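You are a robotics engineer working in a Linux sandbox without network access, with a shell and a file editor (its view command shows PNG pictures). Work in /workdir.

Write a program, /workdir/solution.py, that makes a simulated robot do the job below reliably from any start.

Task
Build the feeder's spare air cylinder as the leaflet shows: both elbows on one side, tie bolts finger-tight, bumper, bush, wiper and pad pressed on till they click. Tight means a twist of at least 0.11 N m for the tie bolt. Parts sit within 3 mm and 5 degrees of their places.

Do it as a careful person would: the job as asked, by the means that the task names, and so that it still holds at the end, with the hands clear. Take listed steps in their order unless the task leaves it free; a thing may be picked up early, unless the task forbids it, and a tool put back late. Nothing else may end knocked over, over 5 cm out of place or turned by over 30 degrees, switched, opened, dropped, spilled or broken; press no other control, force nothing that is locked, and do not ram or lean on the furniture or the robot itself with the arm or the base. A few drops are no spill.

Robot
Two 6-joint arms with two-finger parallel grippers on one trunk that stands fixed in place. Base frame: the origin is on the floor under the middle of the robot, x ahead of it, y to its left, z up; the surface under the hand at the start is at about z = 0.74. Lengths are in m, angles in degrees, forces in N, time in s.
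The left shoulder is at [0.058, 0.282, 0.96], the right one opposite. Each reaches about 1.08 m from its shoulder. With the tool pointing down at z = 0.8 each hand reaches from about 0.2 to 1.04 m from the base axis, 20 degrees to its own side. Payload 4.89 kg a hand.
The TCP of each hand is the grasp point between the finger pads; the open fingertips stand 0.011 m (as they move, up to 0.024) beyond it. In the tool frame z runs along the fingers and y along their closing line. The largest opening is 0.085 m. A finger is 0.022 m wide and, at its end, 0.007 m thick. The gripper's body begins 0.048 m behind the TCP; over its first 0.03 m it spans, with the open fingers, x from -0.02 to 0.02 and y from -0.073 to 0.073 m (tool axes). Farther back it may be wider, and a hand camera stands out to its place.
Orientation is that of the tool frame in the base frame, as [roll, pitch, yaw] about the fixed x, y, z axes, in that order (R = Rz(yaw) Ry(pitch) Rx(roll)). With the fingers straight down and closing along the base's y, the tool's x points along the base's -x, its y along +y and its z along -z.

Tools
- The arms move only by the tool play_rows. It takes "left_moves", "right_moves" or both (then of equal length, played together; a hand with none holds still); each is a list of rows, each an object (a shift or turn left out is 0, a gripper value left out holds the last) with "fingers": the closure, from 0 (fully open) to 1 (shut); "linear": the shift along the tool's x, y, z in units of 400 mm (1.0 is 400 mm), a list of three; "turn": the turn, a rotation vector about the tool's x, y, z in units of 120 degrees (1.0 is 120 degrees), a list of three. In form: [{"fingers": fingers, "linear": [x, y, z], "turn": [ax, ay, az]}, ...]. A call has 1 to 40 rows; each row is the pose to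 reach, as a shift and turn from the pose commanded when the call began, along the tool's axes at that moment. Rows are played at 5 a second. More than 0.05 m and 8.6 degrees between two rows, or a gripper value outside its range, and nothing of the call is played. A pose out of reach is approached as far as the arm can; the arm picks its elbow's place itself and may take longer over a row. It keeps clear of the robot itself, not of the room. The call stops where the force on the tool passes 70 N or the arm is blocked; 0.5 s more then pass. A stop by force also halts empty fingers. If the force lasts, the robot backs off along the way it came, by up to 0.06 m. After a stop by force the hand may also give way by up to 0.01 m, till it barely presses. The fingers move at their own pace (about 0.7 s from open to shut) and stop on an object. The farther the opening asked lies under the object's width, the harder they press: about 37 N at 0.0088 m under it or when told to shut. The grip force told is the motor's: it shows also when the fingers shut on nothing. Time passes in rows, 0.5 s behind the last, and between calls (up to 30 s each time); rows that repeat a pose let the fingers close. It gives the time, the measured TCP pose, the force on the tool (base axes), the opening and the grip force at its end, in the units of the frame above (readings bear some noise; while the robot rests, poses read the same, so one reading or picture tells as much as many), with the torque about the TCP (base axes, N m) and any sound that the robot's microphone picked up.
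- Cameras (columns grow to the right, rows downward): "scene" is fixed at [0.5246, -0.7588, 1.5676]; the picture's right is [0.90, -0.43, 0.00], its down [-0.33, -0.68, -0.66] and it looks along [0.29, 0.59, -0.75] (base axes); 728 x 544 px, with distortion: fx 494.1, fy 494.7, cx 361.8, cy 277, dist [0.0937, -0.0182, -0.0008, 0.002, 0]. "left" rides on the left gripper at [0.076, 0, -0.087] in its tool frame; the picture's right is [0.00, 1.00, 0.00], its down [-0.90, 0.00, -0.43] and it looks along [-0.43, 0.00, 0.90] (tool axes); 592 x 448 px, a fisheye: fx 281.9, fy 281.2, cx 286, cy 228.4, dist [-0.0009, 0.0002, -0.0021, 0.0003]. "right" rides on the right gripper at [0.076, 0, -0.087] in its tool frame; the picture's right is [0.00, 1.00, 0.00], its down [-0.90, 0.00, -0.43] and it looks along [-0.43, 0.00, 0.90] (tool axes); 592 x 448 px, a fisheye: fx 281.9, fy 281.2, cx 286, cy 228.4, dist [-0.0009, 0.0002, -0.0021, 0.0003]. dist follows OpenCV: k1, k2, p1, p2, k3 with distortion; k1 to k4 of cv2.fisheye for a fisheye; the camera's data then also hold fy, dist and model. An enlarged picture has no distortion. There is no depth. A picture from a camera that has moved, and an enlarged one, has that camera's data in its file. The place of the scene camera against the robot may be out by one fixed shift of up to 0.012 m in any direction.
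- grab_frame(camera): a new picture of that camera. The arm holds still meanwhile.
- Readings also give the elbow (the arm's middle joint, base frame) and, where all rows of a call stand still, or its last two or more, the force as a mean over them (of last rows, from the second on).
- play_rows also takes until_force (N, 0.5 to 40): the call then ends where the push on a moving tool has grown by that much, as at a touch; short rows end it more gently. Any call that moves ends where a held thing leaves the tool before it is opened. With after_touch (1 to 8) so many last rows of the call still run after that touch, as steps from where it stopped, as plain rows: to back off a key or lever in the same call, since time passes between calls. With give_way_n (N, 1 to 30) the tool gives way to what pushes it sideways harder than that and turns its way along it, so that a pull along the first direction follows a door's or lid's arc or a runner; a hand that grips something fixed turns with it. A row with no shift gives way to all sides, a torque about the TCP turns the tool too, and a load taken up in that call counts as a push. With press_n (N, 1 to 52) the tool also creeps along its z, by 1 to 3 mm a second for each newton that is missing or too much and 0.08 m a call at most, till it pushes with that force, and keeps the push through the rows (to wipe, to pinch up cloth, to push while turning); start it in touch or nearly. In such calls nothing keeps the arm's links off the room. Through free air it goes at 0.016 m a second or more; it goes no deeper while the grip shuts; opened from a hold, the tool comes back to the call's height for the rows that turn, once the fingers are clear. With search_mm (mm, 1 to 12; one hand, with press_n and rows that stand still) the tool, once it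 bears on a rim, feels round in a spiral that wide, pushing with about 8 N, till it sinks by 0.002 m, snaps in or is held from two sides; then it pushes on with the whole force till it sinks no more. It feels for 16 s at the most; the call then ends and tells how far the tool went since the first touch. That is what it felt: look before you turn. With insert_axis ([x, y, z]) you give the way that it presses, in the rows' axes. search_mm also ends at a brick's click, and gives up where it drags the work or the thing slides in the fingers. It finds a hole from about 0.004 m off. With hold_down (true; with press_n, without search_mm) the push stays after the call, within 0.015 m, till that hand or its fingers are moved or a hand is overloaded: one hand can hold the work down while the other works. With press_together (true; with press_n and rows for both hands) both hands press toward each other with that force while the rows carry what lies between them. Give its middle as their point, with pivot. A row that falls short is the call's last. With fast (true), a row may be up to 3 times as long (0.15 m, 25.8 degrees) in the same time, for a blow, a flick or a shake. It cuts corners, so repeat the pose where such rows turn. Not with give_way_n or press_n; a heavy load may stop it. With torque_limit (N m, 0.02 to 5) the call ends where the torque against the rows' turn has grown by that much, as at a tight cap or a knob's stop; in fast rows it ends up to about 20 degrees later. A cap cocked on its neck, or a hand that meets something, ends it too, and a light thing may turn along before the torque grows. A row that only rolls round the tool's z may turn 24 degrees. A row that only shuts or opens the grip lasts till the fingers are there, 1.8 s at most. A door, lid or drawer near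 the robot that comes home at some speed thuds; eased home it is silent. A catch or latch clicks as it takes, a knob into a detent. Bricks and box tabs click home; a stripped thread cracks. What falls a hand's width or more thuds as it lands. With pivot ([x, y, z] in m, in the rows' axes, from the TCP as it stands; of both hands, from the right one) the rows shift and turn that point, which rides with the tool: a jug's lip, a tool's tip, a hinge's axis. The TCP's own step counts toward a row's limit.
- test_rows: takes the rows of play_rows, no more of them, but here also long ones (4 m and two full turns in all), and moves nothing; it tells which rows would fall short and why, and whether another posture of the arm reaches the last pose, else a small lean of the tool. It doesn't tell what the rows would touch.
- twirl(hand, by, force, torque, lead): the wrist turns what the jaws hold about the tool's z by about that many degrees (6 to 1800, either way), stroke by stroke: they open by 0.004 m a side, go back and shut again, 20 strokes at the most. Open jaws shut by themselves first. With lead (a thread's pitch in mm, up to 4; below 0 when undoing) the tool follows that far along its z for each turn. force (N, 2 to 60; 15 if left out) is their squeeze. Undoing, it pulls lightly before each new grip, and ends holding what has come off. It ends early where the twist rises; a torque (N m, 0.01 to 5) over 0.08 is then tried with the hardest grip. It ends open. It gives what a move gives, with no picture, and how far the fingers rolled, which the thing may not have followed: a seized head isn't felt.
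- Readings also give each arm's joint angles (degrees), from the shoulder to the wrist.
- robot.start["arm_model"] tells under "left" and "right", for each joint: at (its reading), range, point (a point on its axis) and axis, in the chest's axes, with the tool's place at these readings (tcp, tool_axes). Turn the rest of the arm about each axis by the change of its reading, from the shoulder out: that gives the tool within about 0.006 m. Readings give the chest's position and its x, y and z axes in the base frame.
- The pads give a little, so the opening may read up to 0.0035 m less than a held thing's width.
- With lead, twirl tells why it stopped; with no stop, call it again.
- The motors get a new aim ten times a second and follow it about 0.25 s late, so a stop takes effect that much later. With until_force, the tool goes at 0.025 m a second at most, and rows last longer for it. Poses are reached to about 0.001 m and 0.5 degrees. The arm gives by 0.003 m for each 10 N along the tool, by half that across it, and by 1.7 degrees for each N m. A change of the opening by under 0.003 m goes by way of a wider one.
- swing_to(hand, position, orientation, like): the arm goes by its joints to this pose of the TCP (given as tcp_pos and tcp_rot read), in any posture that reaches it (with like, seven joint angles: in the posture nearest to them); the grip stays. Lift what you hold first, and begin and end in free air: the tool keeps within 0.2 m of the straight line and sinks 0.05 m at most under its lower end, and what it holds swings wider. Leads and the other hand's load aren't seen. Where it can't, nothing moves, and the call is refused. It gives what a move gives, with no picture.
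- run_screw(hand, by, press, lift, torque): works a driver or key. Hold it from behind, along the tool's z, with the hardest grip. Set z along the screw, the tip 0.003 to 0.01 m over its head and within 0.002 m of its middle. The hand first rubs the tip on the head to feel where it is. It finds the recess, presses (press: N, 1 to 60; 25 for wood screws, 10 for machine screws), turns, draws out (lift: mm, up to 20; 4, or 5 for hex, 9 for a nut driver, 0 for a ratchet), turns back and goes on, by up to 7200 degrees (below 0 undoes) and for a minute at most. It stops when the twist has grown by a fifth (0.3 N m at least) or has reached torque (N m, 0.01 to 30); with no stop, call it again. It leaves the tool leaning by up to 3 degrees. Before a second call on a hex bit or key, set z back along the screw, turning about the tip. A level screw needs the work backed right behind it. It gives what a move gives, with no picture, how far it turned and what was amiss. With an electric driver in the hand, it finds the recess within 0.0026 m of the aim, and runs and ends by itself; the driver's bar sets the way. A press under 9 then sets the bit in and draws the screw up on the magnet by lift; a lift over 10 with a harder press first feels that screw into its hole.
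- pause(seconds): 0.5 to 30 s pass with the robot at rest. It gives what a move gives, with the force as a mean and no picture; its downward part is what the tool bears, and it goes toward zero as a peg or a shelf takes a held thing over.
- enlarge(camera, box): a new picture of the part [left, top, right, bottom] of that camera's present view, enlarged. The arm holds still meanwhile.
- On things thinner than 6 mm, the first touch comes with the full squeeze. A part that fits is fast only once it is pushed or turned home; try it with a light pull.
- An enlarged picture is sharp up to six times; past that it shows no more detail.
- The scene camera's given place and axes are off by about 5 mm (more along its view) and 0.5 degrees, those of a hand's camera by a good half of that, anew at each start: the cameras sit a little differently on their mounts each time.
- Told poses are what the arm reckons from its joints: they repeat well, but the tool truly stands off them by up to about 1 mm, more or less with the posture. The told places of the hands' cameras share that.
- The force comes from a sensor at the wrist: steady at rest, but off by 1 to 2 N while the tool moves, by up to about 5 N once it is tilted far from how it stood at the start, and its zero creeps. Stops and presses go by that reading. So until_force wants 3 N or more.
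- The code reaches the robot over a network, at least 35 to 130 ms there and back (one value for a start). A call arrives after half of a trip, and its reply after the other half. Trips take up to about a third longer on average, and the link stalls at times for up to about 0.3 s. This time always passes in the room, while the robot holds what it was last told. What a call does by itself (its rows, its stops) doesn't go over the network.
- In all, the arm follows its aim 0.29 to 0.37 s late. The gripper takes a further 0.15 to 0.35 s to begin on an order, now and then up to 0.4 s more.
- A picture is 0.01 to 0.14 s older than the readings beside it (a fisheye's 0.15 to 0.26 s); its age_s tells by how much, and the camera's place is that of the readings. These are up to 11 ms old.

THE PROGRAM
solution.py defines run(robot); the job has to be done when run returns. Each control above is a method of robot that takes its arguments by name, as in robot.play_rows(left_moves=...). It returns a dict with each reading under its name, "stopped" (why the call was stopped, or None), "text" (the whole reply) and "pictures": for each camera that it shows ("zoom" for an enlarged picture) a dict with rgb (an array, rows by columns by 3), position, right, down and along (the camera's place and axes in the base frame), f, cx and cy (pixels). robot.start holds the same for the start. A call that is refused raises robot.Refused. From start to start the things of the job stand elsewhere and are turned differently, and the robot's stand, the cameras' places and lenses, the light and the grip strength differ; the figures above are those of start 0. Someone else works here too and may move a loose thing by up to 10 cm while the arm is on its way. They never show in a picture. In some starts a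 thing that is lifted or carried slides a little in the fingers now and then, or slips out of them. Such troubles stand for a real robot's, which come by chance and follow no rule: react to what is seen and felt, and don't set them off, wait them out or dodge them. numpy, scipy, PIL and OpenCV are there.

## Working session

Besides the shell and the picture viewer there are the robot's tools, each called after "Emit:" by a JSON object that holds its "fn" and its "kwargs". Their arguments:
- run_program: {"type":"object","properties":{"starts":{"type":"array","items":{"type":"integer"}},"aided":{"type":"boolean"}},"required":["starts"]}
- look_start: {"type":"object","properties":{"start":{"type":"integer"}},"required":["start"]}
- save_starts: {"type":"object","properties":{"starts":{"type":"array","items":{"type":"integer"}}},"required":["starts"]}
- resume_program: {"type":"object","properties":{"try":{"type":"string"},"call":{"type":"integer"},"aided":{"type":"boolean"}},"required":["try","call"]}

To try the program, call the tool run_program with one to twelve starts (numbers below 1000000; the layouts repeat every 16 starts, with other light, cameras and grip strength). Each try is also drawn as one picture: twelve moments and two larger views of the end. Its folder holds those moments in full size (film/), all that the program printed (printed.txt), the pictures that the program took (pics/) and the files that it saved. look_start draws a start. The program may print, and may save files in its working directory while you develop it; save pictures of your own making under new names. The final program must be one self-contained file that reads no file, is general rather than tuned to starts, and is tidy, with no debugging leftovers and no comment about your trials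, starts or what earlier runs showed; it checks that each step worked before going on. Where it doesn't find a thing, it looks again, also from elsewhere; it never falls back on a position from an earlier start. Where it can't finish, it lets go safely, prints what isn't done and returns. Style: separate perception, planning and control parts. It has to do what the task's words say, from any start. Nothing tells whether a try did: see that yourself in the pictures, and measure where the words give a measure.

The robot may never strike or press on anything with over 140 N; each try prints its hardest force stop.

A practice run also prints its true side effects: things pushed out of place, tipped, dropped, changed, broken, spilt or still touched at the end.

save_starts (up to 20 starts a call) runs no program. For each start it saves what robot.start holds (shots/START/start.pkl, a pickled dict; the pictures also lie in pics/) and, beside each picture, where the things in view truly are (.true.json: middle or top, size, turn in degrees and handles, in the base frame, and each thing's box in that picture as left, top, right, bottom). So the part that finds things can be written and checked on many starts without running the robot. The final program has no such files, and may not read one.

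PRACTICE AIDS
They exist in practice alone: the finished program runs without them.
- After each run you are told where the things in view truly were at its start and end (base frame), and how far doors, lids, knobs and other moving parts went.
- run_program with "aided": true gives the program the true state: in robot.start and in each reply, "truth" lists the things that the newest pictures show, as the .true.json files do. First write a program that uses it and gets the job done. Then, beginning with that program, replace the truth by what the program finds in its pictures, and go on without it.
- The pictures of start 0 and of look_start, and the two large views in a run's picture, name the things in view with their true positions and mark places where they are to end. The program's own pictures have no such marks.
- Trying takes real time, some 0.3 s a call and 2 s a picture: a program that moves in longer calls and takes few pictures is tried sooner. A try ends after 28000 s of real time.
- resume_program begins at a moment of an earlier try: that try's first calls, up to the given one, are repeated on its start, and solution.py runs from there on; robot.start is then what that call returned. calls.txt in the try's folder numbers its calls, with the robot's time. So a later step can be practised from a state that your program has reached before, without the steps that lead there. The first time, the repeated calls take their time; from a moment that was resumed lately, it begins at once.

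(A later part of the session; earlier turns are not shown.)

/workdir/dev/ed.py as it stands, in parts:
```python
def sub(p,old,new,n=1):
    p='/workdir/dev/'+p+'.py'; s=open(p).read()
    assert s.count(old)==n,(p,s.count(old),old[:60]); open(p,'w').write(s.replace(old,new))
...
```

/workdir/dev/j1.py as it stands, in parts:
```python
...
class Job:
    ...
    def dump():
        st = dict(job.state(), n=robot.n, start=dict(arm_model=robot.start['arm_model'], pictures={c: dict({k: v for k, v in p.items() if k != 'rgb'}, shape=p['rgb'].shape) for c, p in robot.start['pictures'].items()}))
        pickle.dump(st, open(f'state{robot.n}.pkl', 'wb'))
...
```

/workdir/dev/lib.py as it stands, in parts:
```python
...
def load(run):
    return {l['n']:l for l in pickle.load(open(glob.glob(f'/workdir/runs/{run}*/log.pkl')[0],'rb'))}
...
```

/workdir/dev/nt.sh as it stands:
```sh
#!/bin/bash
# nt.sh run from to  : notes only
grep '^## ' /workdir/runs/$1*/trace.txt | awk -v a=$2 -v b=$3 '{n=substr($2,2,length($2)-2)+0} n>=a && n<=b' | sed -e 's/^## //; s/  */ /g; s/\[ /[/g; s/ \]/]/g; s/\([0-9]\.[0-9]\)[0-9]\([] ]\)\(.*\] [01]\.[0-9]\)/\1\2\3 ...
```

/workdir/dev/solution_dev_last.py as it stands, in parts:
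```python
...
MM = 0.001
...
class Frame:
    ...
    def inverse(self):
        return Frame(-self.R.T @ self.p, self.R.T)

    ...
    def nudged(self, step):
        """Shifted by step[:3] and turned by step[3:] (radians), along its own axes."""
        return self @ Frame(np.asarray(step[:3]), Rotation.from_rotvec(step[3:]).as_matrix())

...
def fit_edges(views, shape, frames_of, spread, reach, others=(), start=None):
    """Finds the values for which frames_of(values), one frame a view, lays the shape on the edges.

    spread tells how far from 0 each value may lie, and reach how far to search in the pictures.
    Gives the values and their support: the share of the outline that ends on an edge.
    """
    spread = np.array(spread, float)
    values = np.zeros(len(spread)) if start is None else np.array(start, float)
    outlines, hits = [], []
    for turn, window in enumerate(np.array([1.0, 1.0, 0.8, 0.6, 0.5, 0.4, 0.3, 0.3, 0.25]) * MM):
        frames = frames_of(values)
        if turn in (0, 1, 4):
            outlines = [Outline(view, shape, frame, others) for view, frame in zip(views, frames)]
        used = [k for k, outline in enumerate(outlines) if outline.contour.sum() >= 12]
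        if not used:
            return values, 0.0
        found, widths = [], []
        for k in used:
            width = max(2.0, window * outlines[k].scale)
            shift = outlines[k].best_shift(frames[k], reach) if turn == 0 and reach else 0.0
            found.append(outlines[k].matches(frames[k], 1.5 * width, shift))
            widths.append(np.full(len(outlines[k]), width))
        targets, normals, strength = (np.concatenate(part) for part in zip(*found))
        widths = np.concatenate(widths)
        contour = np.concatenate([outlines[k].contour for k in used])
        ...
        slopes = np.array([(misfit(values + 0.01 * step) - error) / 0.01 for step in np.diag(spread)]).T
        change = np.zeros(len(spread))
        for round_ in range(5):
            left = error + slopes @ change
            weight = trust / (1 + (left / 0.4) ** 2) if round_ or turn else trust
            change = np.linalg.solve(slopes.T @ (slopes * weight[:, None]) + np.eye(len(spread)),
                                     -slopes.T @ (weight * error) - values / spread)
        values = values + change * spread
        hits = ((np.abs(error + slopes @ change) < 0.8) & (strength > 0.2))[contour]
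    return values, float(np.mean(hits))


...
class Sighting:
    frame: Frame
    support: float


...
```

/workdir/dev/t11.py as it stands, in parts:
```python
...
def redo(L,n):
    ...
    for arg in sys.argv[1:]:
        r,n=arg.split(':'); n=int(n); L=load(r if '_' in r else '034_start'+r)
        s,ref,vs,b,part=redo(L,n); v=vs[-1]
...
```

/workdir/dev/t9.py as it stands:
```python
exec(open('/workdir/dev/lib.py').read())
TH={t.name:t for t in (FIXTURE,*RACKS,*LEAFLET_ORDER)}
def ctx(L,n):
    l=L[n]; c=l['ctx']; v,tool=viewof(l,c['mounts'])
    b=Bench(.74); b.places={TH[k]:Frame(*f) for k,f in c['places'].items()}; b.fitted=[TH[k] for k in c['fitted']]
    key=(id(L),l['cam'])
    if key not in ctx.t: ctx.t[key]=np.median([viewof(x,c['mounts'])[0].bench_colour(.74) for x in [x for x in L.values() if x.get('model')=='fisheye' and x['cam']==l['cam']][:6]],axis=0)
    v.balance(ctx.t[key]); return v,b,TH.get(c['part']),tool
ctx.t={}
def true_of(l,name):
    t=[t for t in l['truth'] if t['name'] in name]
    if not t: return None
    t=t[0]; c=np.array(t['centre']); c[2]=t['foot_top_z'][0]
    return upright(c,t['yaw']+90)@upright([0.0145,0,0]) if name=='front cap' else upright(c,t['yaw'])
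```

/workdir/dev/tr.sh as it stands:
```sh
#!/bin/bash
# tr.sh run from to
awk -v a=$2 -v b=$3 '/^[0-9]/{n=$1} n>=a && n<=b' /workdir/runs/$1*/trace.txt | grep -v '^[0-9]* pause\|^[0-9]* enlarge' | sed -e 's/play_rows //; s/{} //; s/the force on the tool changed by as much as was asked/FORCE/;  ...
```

View /workdir/pics/m.png

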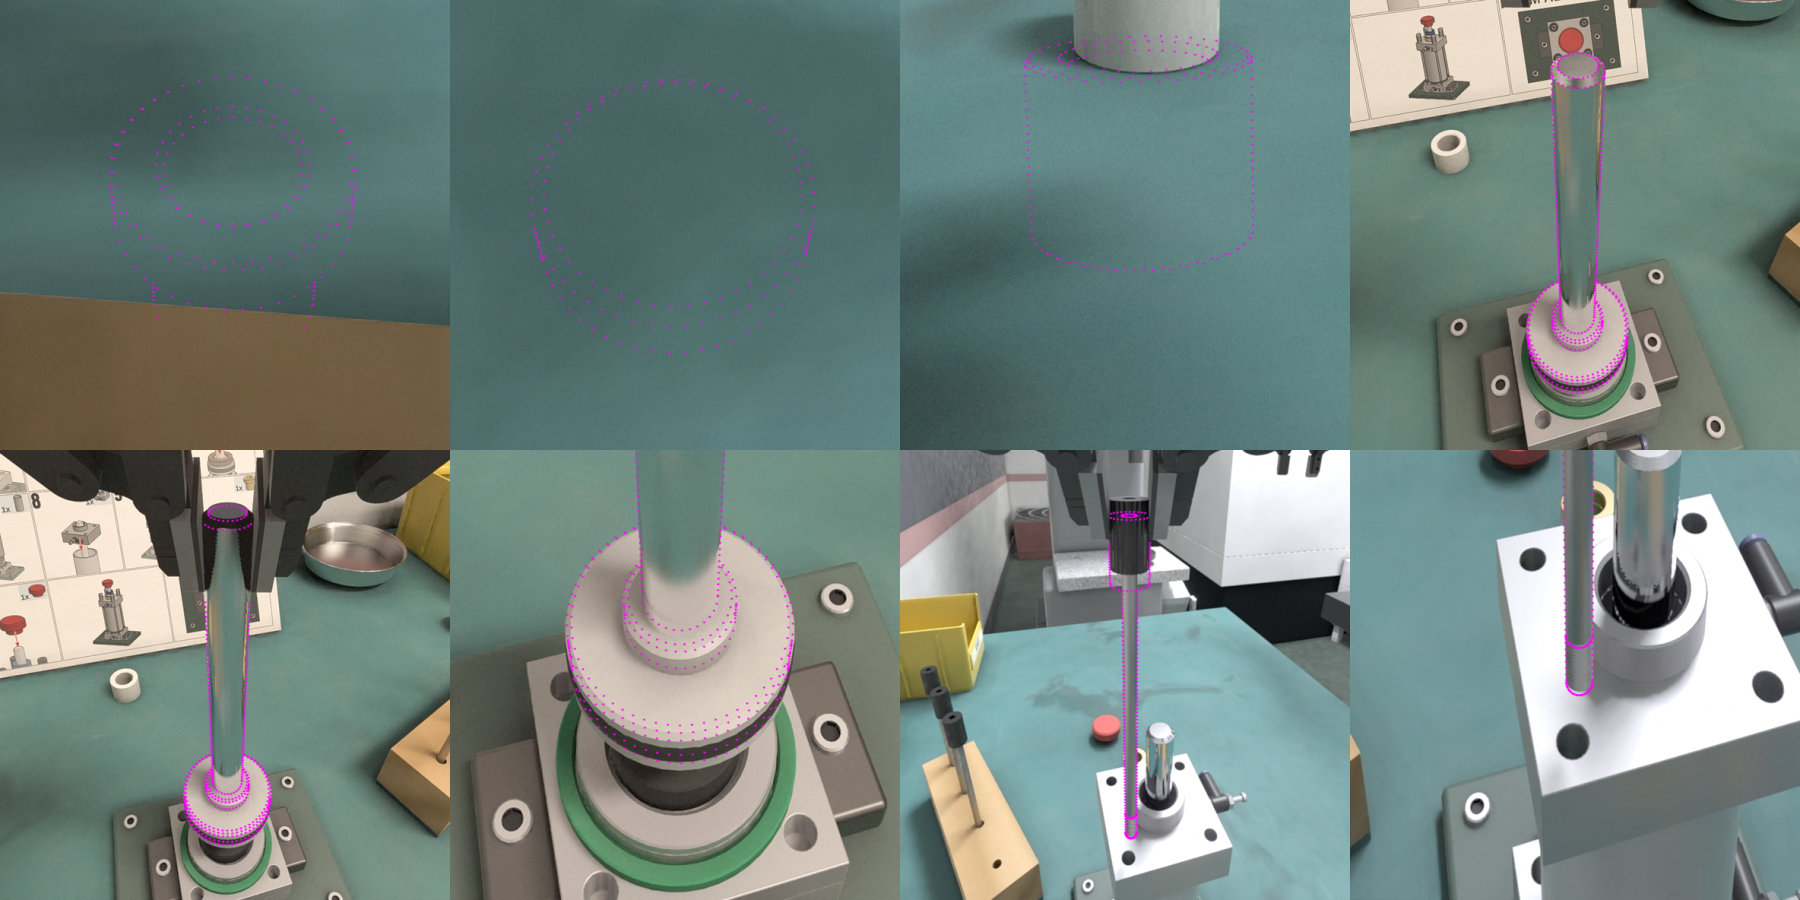

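```bash
cd /workdir; cat dev/ed.py; grep -n "fit_edges\|Sighting(" dev/[a-g]*_*.py | cut -c1-170
```

```text
def sub(p,old,new,n=1):
    p='/workdir/dev/'+p+'.py'; s=open(p).read()
    assert s.count(old)==n,(p,s.count(old),old[:60]); open(p,'w').write(s.replace(old,new))
def between(p,a,b,new):
    p='/workdir/dev/'+p+'.py'; s=open(p).read(); i=s.index(a); j=s.index(b,i) if b else len(s)
    open(p,'w').write(s[:i]+new+s[j:])
dev/d2_eyes.py:53:            values, support = fit_edges(views, FIXTURE.shape, frames_of, spread, reach, self.bench.bodies(FIXTURE), values)
dev/d2_eyes.py:55:        return Sighting(fixture(values), support)
dev/d2_eyes.py:72:        return sighting if share is None or share > 0.1 else Sighting(sighting.frame, 0.0)
dev/d_fit.py:194:def fit_edges(views, shape, frames_of, spread, reach, others=(), start=None):
dev/d_fit.py:262:        step, support = fit_edges(views, shape, frames_of, spread, reach, others)
dev/d_fit.py:263:        sightings.append(Sighting(guess.nudged(step[:6]), support if abs(step[6]) < 8 * MM else 0.0))
dev/g_job.py:83:        sightings = [Sighting(self.bench.seat(part), 0.0)]
```

```bash
cd /workdir; cat dev/d1_top.py
```

```text
class TopView:
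    """Wide pictures laid over one another on level planes; columns run along x and rows along y."""

    CELL = 2 * MM
    CORNER = np.array([0.27, -0.76])
    SIZE = (496, 784)

    def __init__(self, views, height):
        self.views, self.height = views, height
        self.masks = [self._open_part(view) for view in views]
        self.bare = np.max([likeness(self._lay(view.hues, pixels), "teal") * (weight > 0.1)
                            for view, pixels, weight in self._planes(0.0)], axis=0) > 0.5

    @staticmethod
    def _open_part(view):
        mask = view.within(np.dstack(np.meshgrid(*map(np.arange, view.size)))).astype(np.uint8)
        gripper, tool = view.gripper
        for box in gripper.boxes:
            corners = view.project(tool.to_world(box_surface(box, 0.01)))
            cv2.fillConvexPoly(mask, cv2.convexHull(corners.astype(np.int32)), 0)
        return cv2.erode(mask, np.ones((7, 7), np.uint8)).astype(np.float32)

    @staticmethod
    def _lay(image, pixels):
        return cv2.remap(image, pixels, None, cv2.INTER_LINEAR)

    def place(self, column, row, rise=0.0):
        x, y = self.CORNER[0] + self.CELL * column, self.CORNER[1] + self.CELL * row
        return np.stack([x, y, 0 * x + self.height + rise], -1)

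    def _planes(self, rise):
        """For each view: where the cells of a plane lie in it, and how well it sees them."""
        coarse = self.place(*np.meshgrid(*(np.arange(3.5, size, 8) for size in self.SIZE)), rise)
        for view, mask in zip(self.views, self.masks):
            pixels = cv2.resize(view.project(coarse).astype(np.float32), self.SIZE)
            steepness = cv2.resize(unit(view.frame.p - coarse)[..., 2].astype(np.float32) ** 5, self.SIZE)
            yield view, pixels, self._lay(mask, pixels) * steepness

    def layers(self, rise, colour):
        """The colour's likeness and the edge field on a plane, as means over the views."""
        total, weights = 0, 0.02
        for view, pixels, weight in self._planes(rise):
            layers = [self._lay(likeness(view.hues, colour), pixels), edge_field(self._lay(view.tones, pixels), 3)]
            total, weights = total + np.dstack(layers) * weight[..., None], weights + weight
        return cv2.split(total / weights[..., None])

    def _stencils(self, face, heading):
        half = int(face.size * MM / self.CELL) + 6
        fine = np.arange(-3 * half - 1, 3 * half + 2) * self.CELL / MM / 3
        x, y = np.einsum("ji,jkl->ikl", about_z(heading)[:2, :2], np.meshgrid(fine, fine))
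        cover = cv2.resize(face.covers(x, y).astype(np.float32), (2 * half + 1,) * 2, interpolation=cv2.INTER_AREA)
        beside = cv2.dilate(cover, np.ones((9, 9))) - cv2.dilate(cover, np.ones((3, 3)))
        gy, gx = np.gradient(cv2.GaussianBlur(cover, (0, 0), 0.6))
        slope = np.hypot(gx, gy) + 1e-6
        return (cover / cover.sum() - 0.5 * beside / beside.sum(),
                (gx * gx - gy * gy) / slope / slope.sum(), 2 * gx * gy / slope / slope.sum())

    def candidates(self, face, foot, area):
        """The likeliest frames, with their scores, of a thing with that face whose foot is that high."""
        layers = self.layers(foot + face.height * MM, face.colour)
        best, headings = np.zeros_like(layers[0]), np.zeros_like(layers[0])
        for heading in face.headings:
            colour, cosine, sine = (cv2.filter2D(layer, -1, stencil)
                                    for layer, stencil in zip(layers, self._stencils(face, heading)))
            score = np.maximum(colour, 0) * (cosine + sine) * area
            headings[score > best] = heading
            best = np.maximum(best, score)
        rows, columns = np.nonzero((best == cv2.dilate(best, np.ones((21, 21)))) & (best > max(0.08, 0.4 * best.max())))
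        peaks = sorted(zip(best[rows, columns], rows, columns), reverse=True)[:4]
        return [(score, upright(self.place(column, row, foot), headings[row, column])) for score, row, column in peaks]


def disc(diameter):
    cells = int(diameter / TopView.CELL) | 1
    return cv2.getStructuringElement(cv2.MORPH_ELLIPSE, (cells, cells))


class Survey:
    """Finds the things on the bench in a set of wide pictures, and enters them in its map."""

    def __init__(self, views, bench):
        self.views, self.bench = views, bench
        self.top = TopView(views, bench.height)
        self.cells = self.top.place(*np.meshgrid(*map(np.arange, TopView.SIZE)))

    def _views_of(self, frame):
        steepest = sorted(self.views, key=lambda view: -unit(view.frame.p - frame.p)[2])
        return steepest[:2] + [view for view in steepest[2:] if unit(view.frame.p - frame.p)[2] > 0.7]

    def _under(self, thing, frame, margin):
        x, y, _ = np.moveaxis(frame.to_local(self.cells), -1, 0) / MM
        return cv2.dilate(replace(thing.face, inner=0).covers(x, y).astype(np.uint8), disc(2 * margin)) > 0

    def _turned_to_elbow(self, thing, frame):
        views, turns = self._views_of(frame), (0, 180) if thing is FIXTURE else (0, 90, 180, 270)
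        return max((frame @ upright([0, 0, 0], turn) for turn in turns),
                   key=lambda turned: sum(view.elbow_contrast(thing, turned) for view in views))

    def _options(self, thing, foot, area):
        """Where the thing may stand, as (quality, thing, frame)."""
        for score, frame in self.top.candidates(thing.face, foot * MM, area):
            if thing in (FIXTURE, CAP):
                frame = self._turned_to_elbow(thing, frame)
            sighting = measure(self._views_of(frame), thing.shape, [frame], STANDING, 0)
            if sighting.support > 0.33 and score * sighting.support > 0.075:
                yield score * sighting.support, thing, sighting.frame

    def _taken(self, thing, frame):
        """Whether something else is known to stand there."""
        for other, place in self.bench.places.items():
            if abs(place.p[2] - frame.p[2]) < 4 * MM:
                for face, offset in ((other.face, place.to_local(frame.p)), (thing.face, frame.to_local(place.p))):
                    if replace(face, inner=0).covers(*offset[:2] / MM):
                        return True
        return False

    def _enter(self, options):
        for _, thing, frame in sorted(options, key=lambda option: -option[0]):
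            if thing not in self.bench.places and not self._taken(thing, frame):
                self.bench.places[thing] = frame

    def _enter_bolts(self):
        wanted = [bolt for bolt in BOLTS if bolt not in self.bench.places]
        holder, sightings = self.bench.places[HOLDER], []
        for along in HOLDER_HOLES:
            hole = upright(holder.to_world(np.array([along, 0, BOLTS[0].foot]) * MM))
            sighting = measure(self._views_of(hole), BOLT_SHAPE, [hole], LEANING, 0.006, [(HOLDER.shape, holder)])
            head = sighting.frame.to_world(BOLTS[0].face.points())
            shares = [share for share in (view.colour_share(head, "teal") for view in self._views_of(hole)) if share is not None]
            if sighting.support > 0.4 and shares and np.mean(shares) < 0.5 and sighting.frame.lean < 6:
                sightings.append(sighting)
        sightings = sorted(sightings, key=lambda sighting: -sighting.support)[:len(wanted)]
        for bolt, sighting in zip(wanted, sorted(sightings, key=lambda sighting: -sighting.frame.p[1])):
            self.bench.places[bolt] = sighting.frame

    def _blocked(self):
        """The cells that are not bare bench, and those of them that belong to something bulky."""
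        blocked = cv2.morphologyEx((~self.top.bare).astype(np.uint8), cv2.MORPH_OPEN, disc(0.008))
        blocked = cv2.morphologyEx(blocked, cv2.MORPH_CLOSE, disc(0.02))
        blocked[self._under(FIXTURE, self.bench.fixture, 0.01)] = 0
        return blocked, cv2.morphologyEx(blocked, cv2.MORPH_OPEN, disc(0.125))

    def _enter_surroundings(self, blocked, bulky):
        """The bench's edges, and points on the bulky things: the leaflet slopes back, the rest is upright."""
        columns, rows = (np.nonzero(self.top.bare.sum(axis) > 100)[0][[0, -1]] for axis in (0, 1))
        self.bench.edges = self.top.place(columns, rows)[:, :2].T
        clutter = cv2.dilate(bulky, disc(0.06)) & blocked
        for thing, frame in self.bench.places.items():
            clutter[self._under(thing, frame, 0.012) & (bulky == 0)] = 0
        clutter = cv2.dilate(cv2.morphologyEx(clutter, cv2.MORPH_OPEN, disc(0.02)), disc(0.012))
        depth = cv2.distanceTransform(clutter, cv2.DIST_L2, 3) * TopView.CELL
        white = cv2.blur((self.top.layers(0.0, "grey")[0] - 0.4) * clutter, (45, 45)) > 0
        heights = np.where(white, np.minimum(0.008 + 2 * TopView.CELL * np.cumsum(clutter, axis=1), 0.275), 0.15)
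        chosen = np.zeros_like(white)
        chosen[rows[0] + 12:rows[1] - 12:5, columns[0]:columns[1] - 12:5] = True
        chosen &= (clutter > 0) & (depth < 0.16) & (self.cells[..., 0] > self.bench.fixture.p[0])
        rim = chosen & (depth < 0.013)
        self.bench.clutter = np.vstack([self.cells[chosen] + heights[chosen, None] * UP] + [
            self.cells[rim & (heights > rise)] + rise * UP for rise in np.arange(0.005, 0.275, 0.015)])

    def enter_all(self):
        """Looks for every thing that has no place in the map yet."""
        if FIXTURE not in self.bench.places:
            self._enter(self._options(FIXTURE, 0, 1))
            if FIXTURE not in self.bench.places:
                return
        blocked, bulky = self._blocked()
        for things in (RACKS, LEAFLET_ORDER):
            wanted = [thing for thing in things if thing not in self.bench.places and thing not in BOLTS]
            self._enter(option for thing in wanted for foot in {thing.foot, 0}
                        for option in self._options(thing, foot, 1 - bulky))
        if HOLDER in self.bench.places:
            self._enter_bolts()
        self._enter_surroundings(blocked, bulky)

    def refine(self):
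        """Measures the loose things again, as after the cameras have been calibrated."""
        for thing in self.bench.loose():
            frame = self.bench.places[thing]
            spread = LEANING if thing in BOLTS else STANDING
            sighting = measure(self._views_of(frame), thing.shape, [frame], spread, 0.008, self.bench.bodies(thing))
            if sighting.support > 0.45:
                self.bench.places[thing] = sighting.frame
```

```bash
cd /workdir; cat > /tmp/e.py <<'EOF'
exec(open('/workdir/dev/ed.py').read())
sub('d_fit','''    Gives the values and their support: the share of the outline that ends on an edge.
''','''    Gives the values, then the shares of the contours and of the level rims that end on an edge.
''')
sub('d_fit','''    outlines, hits = [], []
''','''    outlines = []
''')
sub('d_fit','''            return values, 0.0
''','''            return values, 0.0, 0.0
''')
sub('d_fit','''        hits = ((np.abs(error + slopes @ change) < 0.8) & (strength > 0.2))[contour]
    return values, float(np.mean(hits))
''','''    hits = (np.abs(error + slopes @ change) < 0.8) & (strength > 0.2)
    rim = np.concatenate([outlines[k].tangents[:, 2] == 0 for k in used])
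    return values, float(hits[contour].mean()), float(hits[rim].sum() / max(rim.sum(), 1))
''')
sub('d_fit','''    frame: Frame
    support: float
''','''    """Where a thing was seen, with the shares of its contours (support) and rims (detail) that were found."""
    frame: Frame
    support: float
    detail: float = 0.0
''')
sub('d_fit','''        step, support = fit_edges(views, shape, frames_of, spread, reach, others)
        sightings.append(Sighting(guess.nudged(step[:6]), support if abs(step[6]) < 8 * MM else 0.0))
''','''        step, *shares = fit_edges(views, shape, frames_of, spread, reach, others)
        sightings.append(Sighting(guess.nudged(step[:6]), *(shares if abs(step[6]) < 8 * MM else [0.0])))
''')
sub('d2_eyes','''            values, support = fit_edges(''','''            values, support, _ = fit_edges(''')
EOF
python3 /tmp/e.py
cat > dev/t12.py <<'EOF'
import sys
args=sys.argv[1:]; sys.argv=sys.argv[:1]
exec(open('/workdir/dev/t11.py').read())
_m=measure; REC=[]
def measure(views,shape,guesses,*a):
    ss=[_m(views,shape,[g],*a) for g in guesses]; REC.append(ss)
    return replace(max(ss,key=lambda s:s.support))
for r in args:
    L=load('034_start'+r); out={}
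    for n,l in L.items():
        if l.get('ctx',{}).get('kind')!='in_hand': continue
        REC.clear(); s,ref,vs,b,part=redo(L,n)
        out[(r,n,part.name)]=[(s.support,s.detail,(ref.inverse()@s.frame).p*1000,Rotation.from_matrix((ref.inverse()@s.frame).R).as_rotvec(degrees=True),s.depth*1000) for s in REC[0]]
    pickle.dump(out,open(f'/tmp/ih_{r}.pkl','wb'))
EOF
export OMP_NUM_THREADS=1; (timeout 570 python3 dev/t12.py 33 36 32 34 35 37 &  timeout 570 python3 dev/t12.py 38 39 40 41 42 47; wait); ls /tmp/ih_*
```

```text
/tmp/ih_32.pkl
/tmp/ih_33.pkl
/tmp/ih_34.pkl
/tmp/ih_35.pkl
/tmp/ih_36.pkl
/tmp/ih_37.pkl
/tmp/ih_38.pkl
/tmp/ih_39.pkl
/tmp/ih_40.pkl
/tmp/ih_41.pkl
/tmp/ih_42.pkl
/tmp/ih_47.pkl
```

```bash
cd /workdir; cat > /tmp/a.py <<'EOF'
import pickle,glob,numpy as np
np.set_printoptions(precision=1,suppress=True,linewidth=200)
D={}
for f in sorted(glob.glob('/tmp/ih_*.pkl')): D.update(pickle.load(open(f,'rb')))
def old(ss):
    for k,s in enumerate(ss):
        if s[0]>0.93: return int(np.argmax([x[0] for x in ss[:k+1]]))
    return int(np.argmax([x[0] for x in ss]))
def new(ss): return int(np.argmax([x[0]+x[1]-0.01*k for k,x in enumerate(ss)]))
f=lambda k,s: f"#{k} {s[0]:.2f}/{s[1]:.2f} {s[2]} {s[3][:2]} D{s[4]:.1f}"
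from collections import defaultdict
st=defaultdict(list)
for key,ss in D.items():
    o,n=old(ss),new(ss); st[key[2].rstrip(' 1234')].append((ss[n][0],ss[n][1]))
    if np.abs(ss[o][2]-ss[n][2]).max()>1 or np.abs(ss[o][3]-ss[n][3]).max()>1.5 or abs(ss[n][2][2])>1.5 or np.abs(ss[n][3]).max()>2.5: print(*key,'| old',f(o,ss[o]),'| new',f(n,ss[n]) if n!=o else 'same')
for k,v in st.items(): print(k,(np.percentile(v,[0,25,50,100],axis=0).T*100).round())
EOF
python3 /tmp/a.py
```

```text
32 82 green seal | old #0 0.99/0.73 [-0.1 -0.9  0.8] [ 0.1 -2.8] D0.8 | new #2 0.99/0.75 [-0.1 -0.9  0.8] [-0.1 -2.8] D0.8
32 212 barrel | old #0 0.91/0.65 [ 0.3 -0.5 -0.2] [-0.1 -0.2] D-0.2 | new #1 0.86/0.74 [-1.  -0.2  0.2] [-0.   0.2] D-1.3
32 935 blue wiper | old #0 0.98/0.91 [ 0.2 -0.6  0.5] [-3.2  0.2] D0.5 | new same
33 141 piston rod | old #9 0.90/0.79 [ 4.2 -0.9 -3.4] [0.1 0.5] D2.7 | new #0 0.89/0.81 [ 1.2 -0.1 -0.7] [0.1 0.4] D-1.2
33 160 piston rod | old #12 0.36/0.30 [-13.8   2.9  -6.3] [1.2 5.9] D-0.2 | new same
33 200 orange bumper | old #0 0.97/0.91 [0.7 0.3 0.3] [2.7 0.1] D-0.2 | new same
34 174 orange bumper | old #0 0.97/0.90 [-1.4  0.4 -4. ] [-0.3  0.5] D-0.8 | new same
34 215 barrel | old #2 0.91/0.79 [ 1.3 -0.5 -0.6] [-0.4 -0.2] D0.9 | new #0 0.89/0.92 [-0.  -0.1 -0.3] [-0.1  0.3] D-0.1
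35 168 orange bumper | old #0 0.95/0.94 [ 0.6 -0.1  1.1] [-2.7 -0.1] D0.1 | new same
35 210 barrel | old #0 0.94/0.75 [0.4 0.3 0. ] [ 0.1 -0.2] D-0.2 | new #1 0.94/0.79 [-0.6 -0.4  0.2] [ 0.  -0.2] D-1.3
35 947 flanged bush | old #7 0.93/0.93 [ 1.8  0.4 -3.4] [-0.4  0.3] D3.2 | new #0 0.91/0.96 [-0.2 -0.3 -0.1] [-0.4  0.2] D-0.0
36 82 green seal | old #0 0.97/0.75 [0.6 0.2 1.1] [-0.4 -4.6] D1.4 | new same
36 191 white stop tube | old #1 0.86/0.75 [ 0.1 -0.8 -0.5] [-4.5  0.6] D0.1 | new #0 0.82/0.86 [ 0.3 -0.1 -0.1] [ 0.  -0.4] D-0.0
36 213 barrel | old #0 0.93/0.77 [ 0.2 -0.3 -0.1] [-0.1 -0.2] D-0.1 | new #3 0.89/0.86 [-2.3  0.3  0.4] [-0.   0.3] D-2.3
36 260 tie bolt 1 | old #7 0.84/0.67 [ 3.7 -0.4 -5.6] [-0.  -1.9] D-1.2 | new #0 0.83/0.71 [ 0.5 -0.5  0.1] [-0.1 -0.3] D-0.1
36 287 tie bolt 1 | old #10 0.86/0.77 [-1.1  4.3 -7.2] [1.4 0.3] D-2.4 | new #7 0.86/0.76 [-0.7  2.9 -8.1] [1.4 0.3] D-0.8
37 215 barrel | old #2 0.94/0.66 [ 1.2  0.7 -0.5] [ 0.3 -0.1] D0.9 | new #1 0.93/0.74 [-0.9 -0.4 -0.2] [0.2 0.1] D-1.3
38 190 orange bumper | old #5 0.96/0.25 [-0.1  0.2  0. ] [11.6 16.6] D-0.0 | new #0 0.91/0.84 [ 0.4 -0.1  0.5] [ 1.4 -0.7] D0.0
38 262 orange bumper | old #3 0.42/0.20 [-2.4 -0.8  2. ] [5.7 6.5] D-0.2 | new #5 0.40/0.30 [-0.  -0.   0.7] [ 7.3 13.6] D-0.5
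39 168 orange bumper | old #5 0.96/0.31 [-0.2 -0.2  0. ] [ 2.8 20.3] D-0.0 | new #0 0.91/0.89 [ 0.1 -0.3  0.6] [-2.1  0.6] D0.2
39 187 white stop tube | old #1 0.82/0.69 [ 0.9  0.2 -0.7] [0.9 2.8] D-0.6 | new #0 0.76/0.83 [-0.1  0.2  0.3] [0.1 0. ] D0.2
40 129 piston rod | old #7 0.71/0.64 [-3.4  0.9 -9.3] [0.2 0.8] D-2.4 | new same
40 209 piston rod | old #8 0.87/0.81 [-1.1 -0.5 -4.9] [0.2 1.5] D0.3 | new #0 0.86/0.84 [-3.   0.1 -2.8] [0.1 1.2] D-2.1
40 270 white stop tube | old #1 0.89/0.79 [-0.1  0.1 -1.2] [3.  4.9] D-0.2 | new #0 0.87/0.89 [-0.2  0.2  0.2] [-0.2  0.1] D0.2
40 293 barrel | old #0 0.96/0.80 [ 0.1  0.1 -0.1] [-0.1 -0.2] D-0.0 | new #1 0.96/0.83 [-1.1  0.4 -0. ] [-0.  -0.1] D-1.2
40 409 tie bolt 2 | old #2 0.87/0.66 [-0.9 -0.3 -1.4] [-0.1 -0.6] D-0.9 | new #3 0.86/0.72 [-6.  -0.4 -0.3] [-0.2  2.5] D-1.0
41 83 green seal | old #0 0.98/0.75 [-0.   0.4  0.7] [-0.4 -4.1] D1.0 | new same
41 215 white stop tube | old #1 0.81/0.74 [-0.4 -0.1 -0.6] [2.6 3.6] D-0.0 | new #0 0.78/0.87 [-0.3 -0.2  0.1] [ 0.2 -0. ] D0.1
41 240 barrel | old #0 0.95/0.72 [-0.2 -0.5 -0.9] [0.  0.3] D-0.4 | new #4 0.94/0.79 [ 1.4 -2.  -1.3] [-0.   0.3] D1.8
41 261 front cap | old #8 0.72/0.61 [-1.3 -0.9 -1.5] [0.3 3.3] D0.4 | new #2 0.71/0.77 [ 0.5 -0.5  0. ] [ 0.1 -0.5] D0.1
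42 82 green seal | old #0 0.98/0.76 [0.4 0.2 0.5] [ 0.5 -3.1] D0.7 | new #1 0.99/0.78 [0.4 0.3 0.5] [ 0.8 -3.2] D0.7
42 195 white stop tube | old #1 0.78/0.71 [ 0.1  0.4 -0.2] [3.4 2.5] D-0.0 | new #0 0.75/0.82 [0.3 0.2 0.3] [-0.  0.] D0.1
42 222 barrel | old #0 0.91/0.66 [ 0.2 -0.  -0.3] [-0.1  0. ] D-0.2 | new #1 0.90/0.69 [-0.9 -0.1 -0.1] [-0.1  0.1] D-1.3
green seal [[ 97.  98.  98. 100.]
 [ 75.  75.  76.  78.]]
black cushion [[ 94.  98.  99. 100.]
 [ 86.  88.  89.  92.]]
piston rod [[36. 84. 86. 92.]
 [30. 78. 80. 84.]]
brown sensing ring [[90. 92. 93. 97.]
 [85. 87. 88. 94.]]
orange bumper [[40. 93. 95. 98.]
 [30. 88. 90. 94.]]
white stop tube [[ 75.  79.  82. 100.]
 [ 82.  86.  87.  95.]]
barrel [[86. 90. 92. 96.]
 [69. 74. 79. 92.]]
front cap [[71. 74. 80. 89.]
 [77. 81. 85. 92.]]
tie bolt [[83. 88. 90. 94.]
 [70. 76. 82. 92.]]
flanged bush [[79. 85. 90. 99.]
 [89. 91. 93. 97.]]
blue wiper [[ 97.  98.  99. 100.]
 [ 91.  92.  93.  94.]]
red pusher pad [[ 69.  94.  98. 100.]
 [ 70.  92.  96.  99.]]
```

```bash
cd /workdir; cat >> /tmp/a.py <<'EOF'
print()
for key in D:
    if key[:2] in (('40',129),('40',209),('40',409),('34',174),('36',287)):
        print(key); print('  '+'\n  '.join(f(k,s) for k,s in enumerate(D[key]) if k==0 or s[0]+s[1]>max(x[0]+x[1] for x in D[key])-0.12))
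print('first guess sums', np.sort([round(ss[0][0]+ss[0][1],2) for ss in D.values()])[:30]*100)
EOF
python3 /tmp/a.py | sed -n '/^$/,$p'; dev/nt.sh 034_start40 115 222 130 | awk 'NR<5 || NR>17'; dev/tr.sh 034_start40 120 136 170 | sed -e 's/ t=[0-9.]*//; s/ T\[[^]]*\]//' | grep -v '^##'; dev/nt.sh 034_start40 398 440 130; rm -f pics/m.png; python3 dev/t11.py 40:129 40:409
```

```text
('34', 174, 'orange bumper')
  #0 0.97/0.90 [-1.4  0.4 -4. ] [-0.3  0.5] D-0.8
  #7 0.93/0.90 [ 0.1  0.4 -4.4] [-0.3  0.4] D0.6
  #9 0.95/0.89 [ 0.3  0.4 -4.4] [-0.3  0.4] D0.7
('36', 287, 'tie bolt 1')
  #0 0.74/0.46 [ 0.5 -1.2  0.2] [0.5 0. ] D-0.3
  #7 0.86/0.76 [-0.7  2.9 -8.1] [1.4 0.3] D-0.8
  #8 0.85/0.75 [-0.9  3.6 -7.7] [1.4 0.3] D-1.6
  #10 0.86/0.77 [-1.1  4.3 -7.2] [1.4 0.3] D-2.4
('40', 129, 'piston rod')
  #0 0.64/0.30 [-1.7  0.4 -2. ] [0.1 0.6] D-1.5
  #7 0.71/0.64 [-3.4  0.9 -9.3] [0.2 0.8] D-2.4
  #8 0.71/0.59 [-4.9  1.3 -8.9] [0.6 2.8] D-2.7
('40', 209, 'piston rod')
  #0 0.86/0.84 [-3.   0.1 -2.8] [0.1 1.2] D-2.1
  #1 0.86/0.84 [-3.5  0.3 -2.4] [0.1 1.2] D-2.8
  #7 0.86/0.80 [-0.6 -0.6 -5.3] [0.1 1.2] D1.0
  #8 0.87/0.81 [-1.1 -0.5 -4.9] [0.2 1.5] D0.3
  #9 0.83/0.78 [ 0.  -0.8 -5.9] [-0.   0.6] D1.3
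('40', 409, 'tie bolt 2')
  #0 0.84/0.61 [-1.1 -0.3 -0.4] [-0.1 -0. ] D-0.4
  #2 0.87/0.66 [-0.9 -0.3 -1.4] [-0.1 -0.6] D-0.9
  #3 0.86/0.72 [-6.  -0.4 -0.3] [-0.2  2.5] D-1.0
  #7 0.86/0.64 [ 0.6 -0.3 -5.6] [-0.1 -0.1] D0.4
  #8 0.82/0.66 [-4.3 -0.4 -6.5] [-0.2  1.7] D-0.8
  #9 0.86/0.62 [ 0.8 -0.3 -6. ] [-0.1 -0.2] D0.7
  #10 0.83/0.66 [-4.3 -0.4 -5.2] [-0.2  3. ] D0.3
first guess sums [ 36.  36.  94. 120. 126. 140. 144. 144. 145. 153. 154. 154. 154. 156. 157. 157. 157. 157. 159. 160. 160. 161. 162. 163. 163. 163. 163. 163. 163. 164.]
[120] seen piston rod l [-15. 25. 0.] d=[0.2 0.12 -0.1] r=[-0. 0. -0.1] 0.78 ([0.79, 0.098, 0.833], 0.74, 0)
[129] hand [-30. 25. -0.] d=[-3.4 0.93 -9.36] r=[0.12 0.7 0.] 0.71
[132] peck [0. 0.] d=[1.07 0.65 12.33] r=[0.27 -0.48 -0.05] [-1.2, -0.7, 7.4] 0
[136] peck [1.2 0.] d=[1.06 0.12 12.42] r=[-0.08 -0.07 -0.06] [-1.1, -0.1, 6.9] 0
[192] peck [-1.34 -0.37] d=[-0.25 -1.21 3.32] r=[-0.14 -0.27 -0.16] [-1.1, -0.2, 7.4] 0
[196] peck [-0.14 -1.24] d=[0.56 -1.87 3.42] r=[-0.08 -0.07 0.34] [-1.4, -0.5, 5.4] 0
[200] peck [1.34 -1.24] d=[1.7 -1.13 3.42] r=[-0.11 -0.17 -0.16] [-1.6, -0.1, 7.7] 0
[204] peck [2.54 -0.37] d=[2.81 0.16 3.62] r=[-0.09 -0.07 -0.16] [-1.5, -0.3, 7.5] 0
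[209] hand [-30. 25. -0.] d=[-1.1 -0.46 -4.85] r=[0.16 1.45 0.] 0.86
[211] peck [0. 0.] d=[0.38 0.3 -1.37] r=[0.17 0.01 0.06] [-0.6, -0.6, 3.9] 0
[215] placed d=[-0.0 0.23 -1.9] r=[0.08 0.53 0.] 0.89 clicks 0 ([0.675, 0.011, 0.883], 0.79, 0)
[222] seen brown sensing ring l [-30. 45. 0.] d=[2.7 1.19 0.18] r=[-0. 0. -0.] 0.92 ([0.626, 0.311, 0.762], 0.758, 0)
121 l n=2 [0.7868, 0.0979, 0.962] [180.0, 24.8, 165.1] F[-0.7, -0.8, 0.7] o=0.03 g=0.2 
122 {'uf': 4.5} l n=10 [0.7867, 0.0984, 0.9249] [180.0, 24.8, 165.1] F[0.2, -0.8, 0.4] o=0.03 g=0.1 
123 l n=1 [0.7867, 0.0984, 0.9248] [180.0, 24.8, 165.1] F[0.0, -0.8, 0.3] o=0.0156 g=27.8 
124 {'uf': 12} l n=8 [0.7868, 0.0985, 0.9593] [180.0, 24.8, 165.1] F[-0.4, -1.3, -2.9] o=0.0156 g=28.1 
125 l n=8 [0.6727, 0.0116, 1.0019] [-179.9, 24.8, 150.2] F[-0.6, -0.4, -2.5] o=0.0156 g=27.8 
130 l n=1 [0.6728, 0.0111, 1.0016] [179.7, 25.7, 150.1] F[-1.0, -0.2, -2.4] o=0.0156 g=28.1 
131 {'uf': 7} l n=5 [0.6733, 0.0107, 0.9968] [179.6, 25.8, 150.1] F[-0.2, -0.7, -0.8] o=0.0156 g=27.4 stopped in row 4: FORCE
132 {'press_n': 10} l n=6 [0.6729, 0.0106, 0.9967] [179.5, 25.9, 150.0] F[-1.2, -0.7, 7.4] o=0.0156 g=27.8 
133 l n=1 [0.6734, 0.0106, 0.9985] [179.7, 25.7, 150.1] F[-0.7, -1.1, -2.9] o=0.0156 g=28.2 
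134 l n=1 [0.6744, 0.0107, 0.9988] [-179.9, 25.3, 150.3] F[-0.6, -0.8, -2.9] o=0.0156 g=28.0 
135 {'uf': 7} l n=4 [0.6747, 0.0107, 0.9969] [-180.0, 25.4, 150.2] F[-0.5, -0.6, -1.3] o=0.0156 g=28.3 stopped in row 3: FORCE
136 {'press_n': 10} l n=6 [0.6744, 0.0109, 0.9968] [-180.0, 25.6, 150.2] F[-1.1, -0.1, 6.9] o=0.0156 g=27.3 
[400] seen tie bolt 2 r [0. -1. 0.] d=[1.9 1.15 0.] r=[0.55 -0.33 0.] 0.93
[409] hand [45. -0. -0.] d=[-1.1 -0.3 0.1] r=[-0.15 0.49 -0.] 0.93
[409] hole [-0.16 0.07 0.]
[411] peck [0. 0.] d=[0.49 0.1 131.62] r=[0.02 -0.17 -0.03] [1.1, 0.7, 0.3] 0
[413] peck [0. 0.] d=[0.85 0.26 -0.18] r=[0.02 -0.17 -0.03] [0.5, 0.9, 0.7] 0
[417] placed d=[-0.2 0.37 0.46] r=[0.01 0.01 -0.] 0.85 clicks 0
[424] seen tie bolt 3 r [0. -1. 1.] d=[1.6 0.71 0.] r=[0.05 -0.34 -0.] 0.94
[433] hand [-45. -0. -0.] d=[-0.8 0.6 0.3] r=[0.1 0.4 0.] 0.91
[433] hole [-0.28 -0.71 0.]
[435] peck [0. 0.] d=[0.83 0.21 132.32] r=[0.18 -0.08 -0.23] [-0.1, -0.1, -0.3] 0
[437] peck [0. 0.] d=[0.49 0.27 0.12] r=[0.08 -0.08 0.26] [-0.2, 0.7, 1.4] 0
40:129 piston rod d=[-3.4  0.9 -9.3] r=[0.2 0.8 0. ] 0.71 D -2.4 hues [[0.1, 0.33, 0.33], [0.01, 0.03, 0.03], [-0.42, 0.1, 0.21]]
40:409 tie bolt 2 d=[-1.3 -0.3 -0. ] r=[-0.1 -0.6 -0. ] 0.87 D -0.9 hues None
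```

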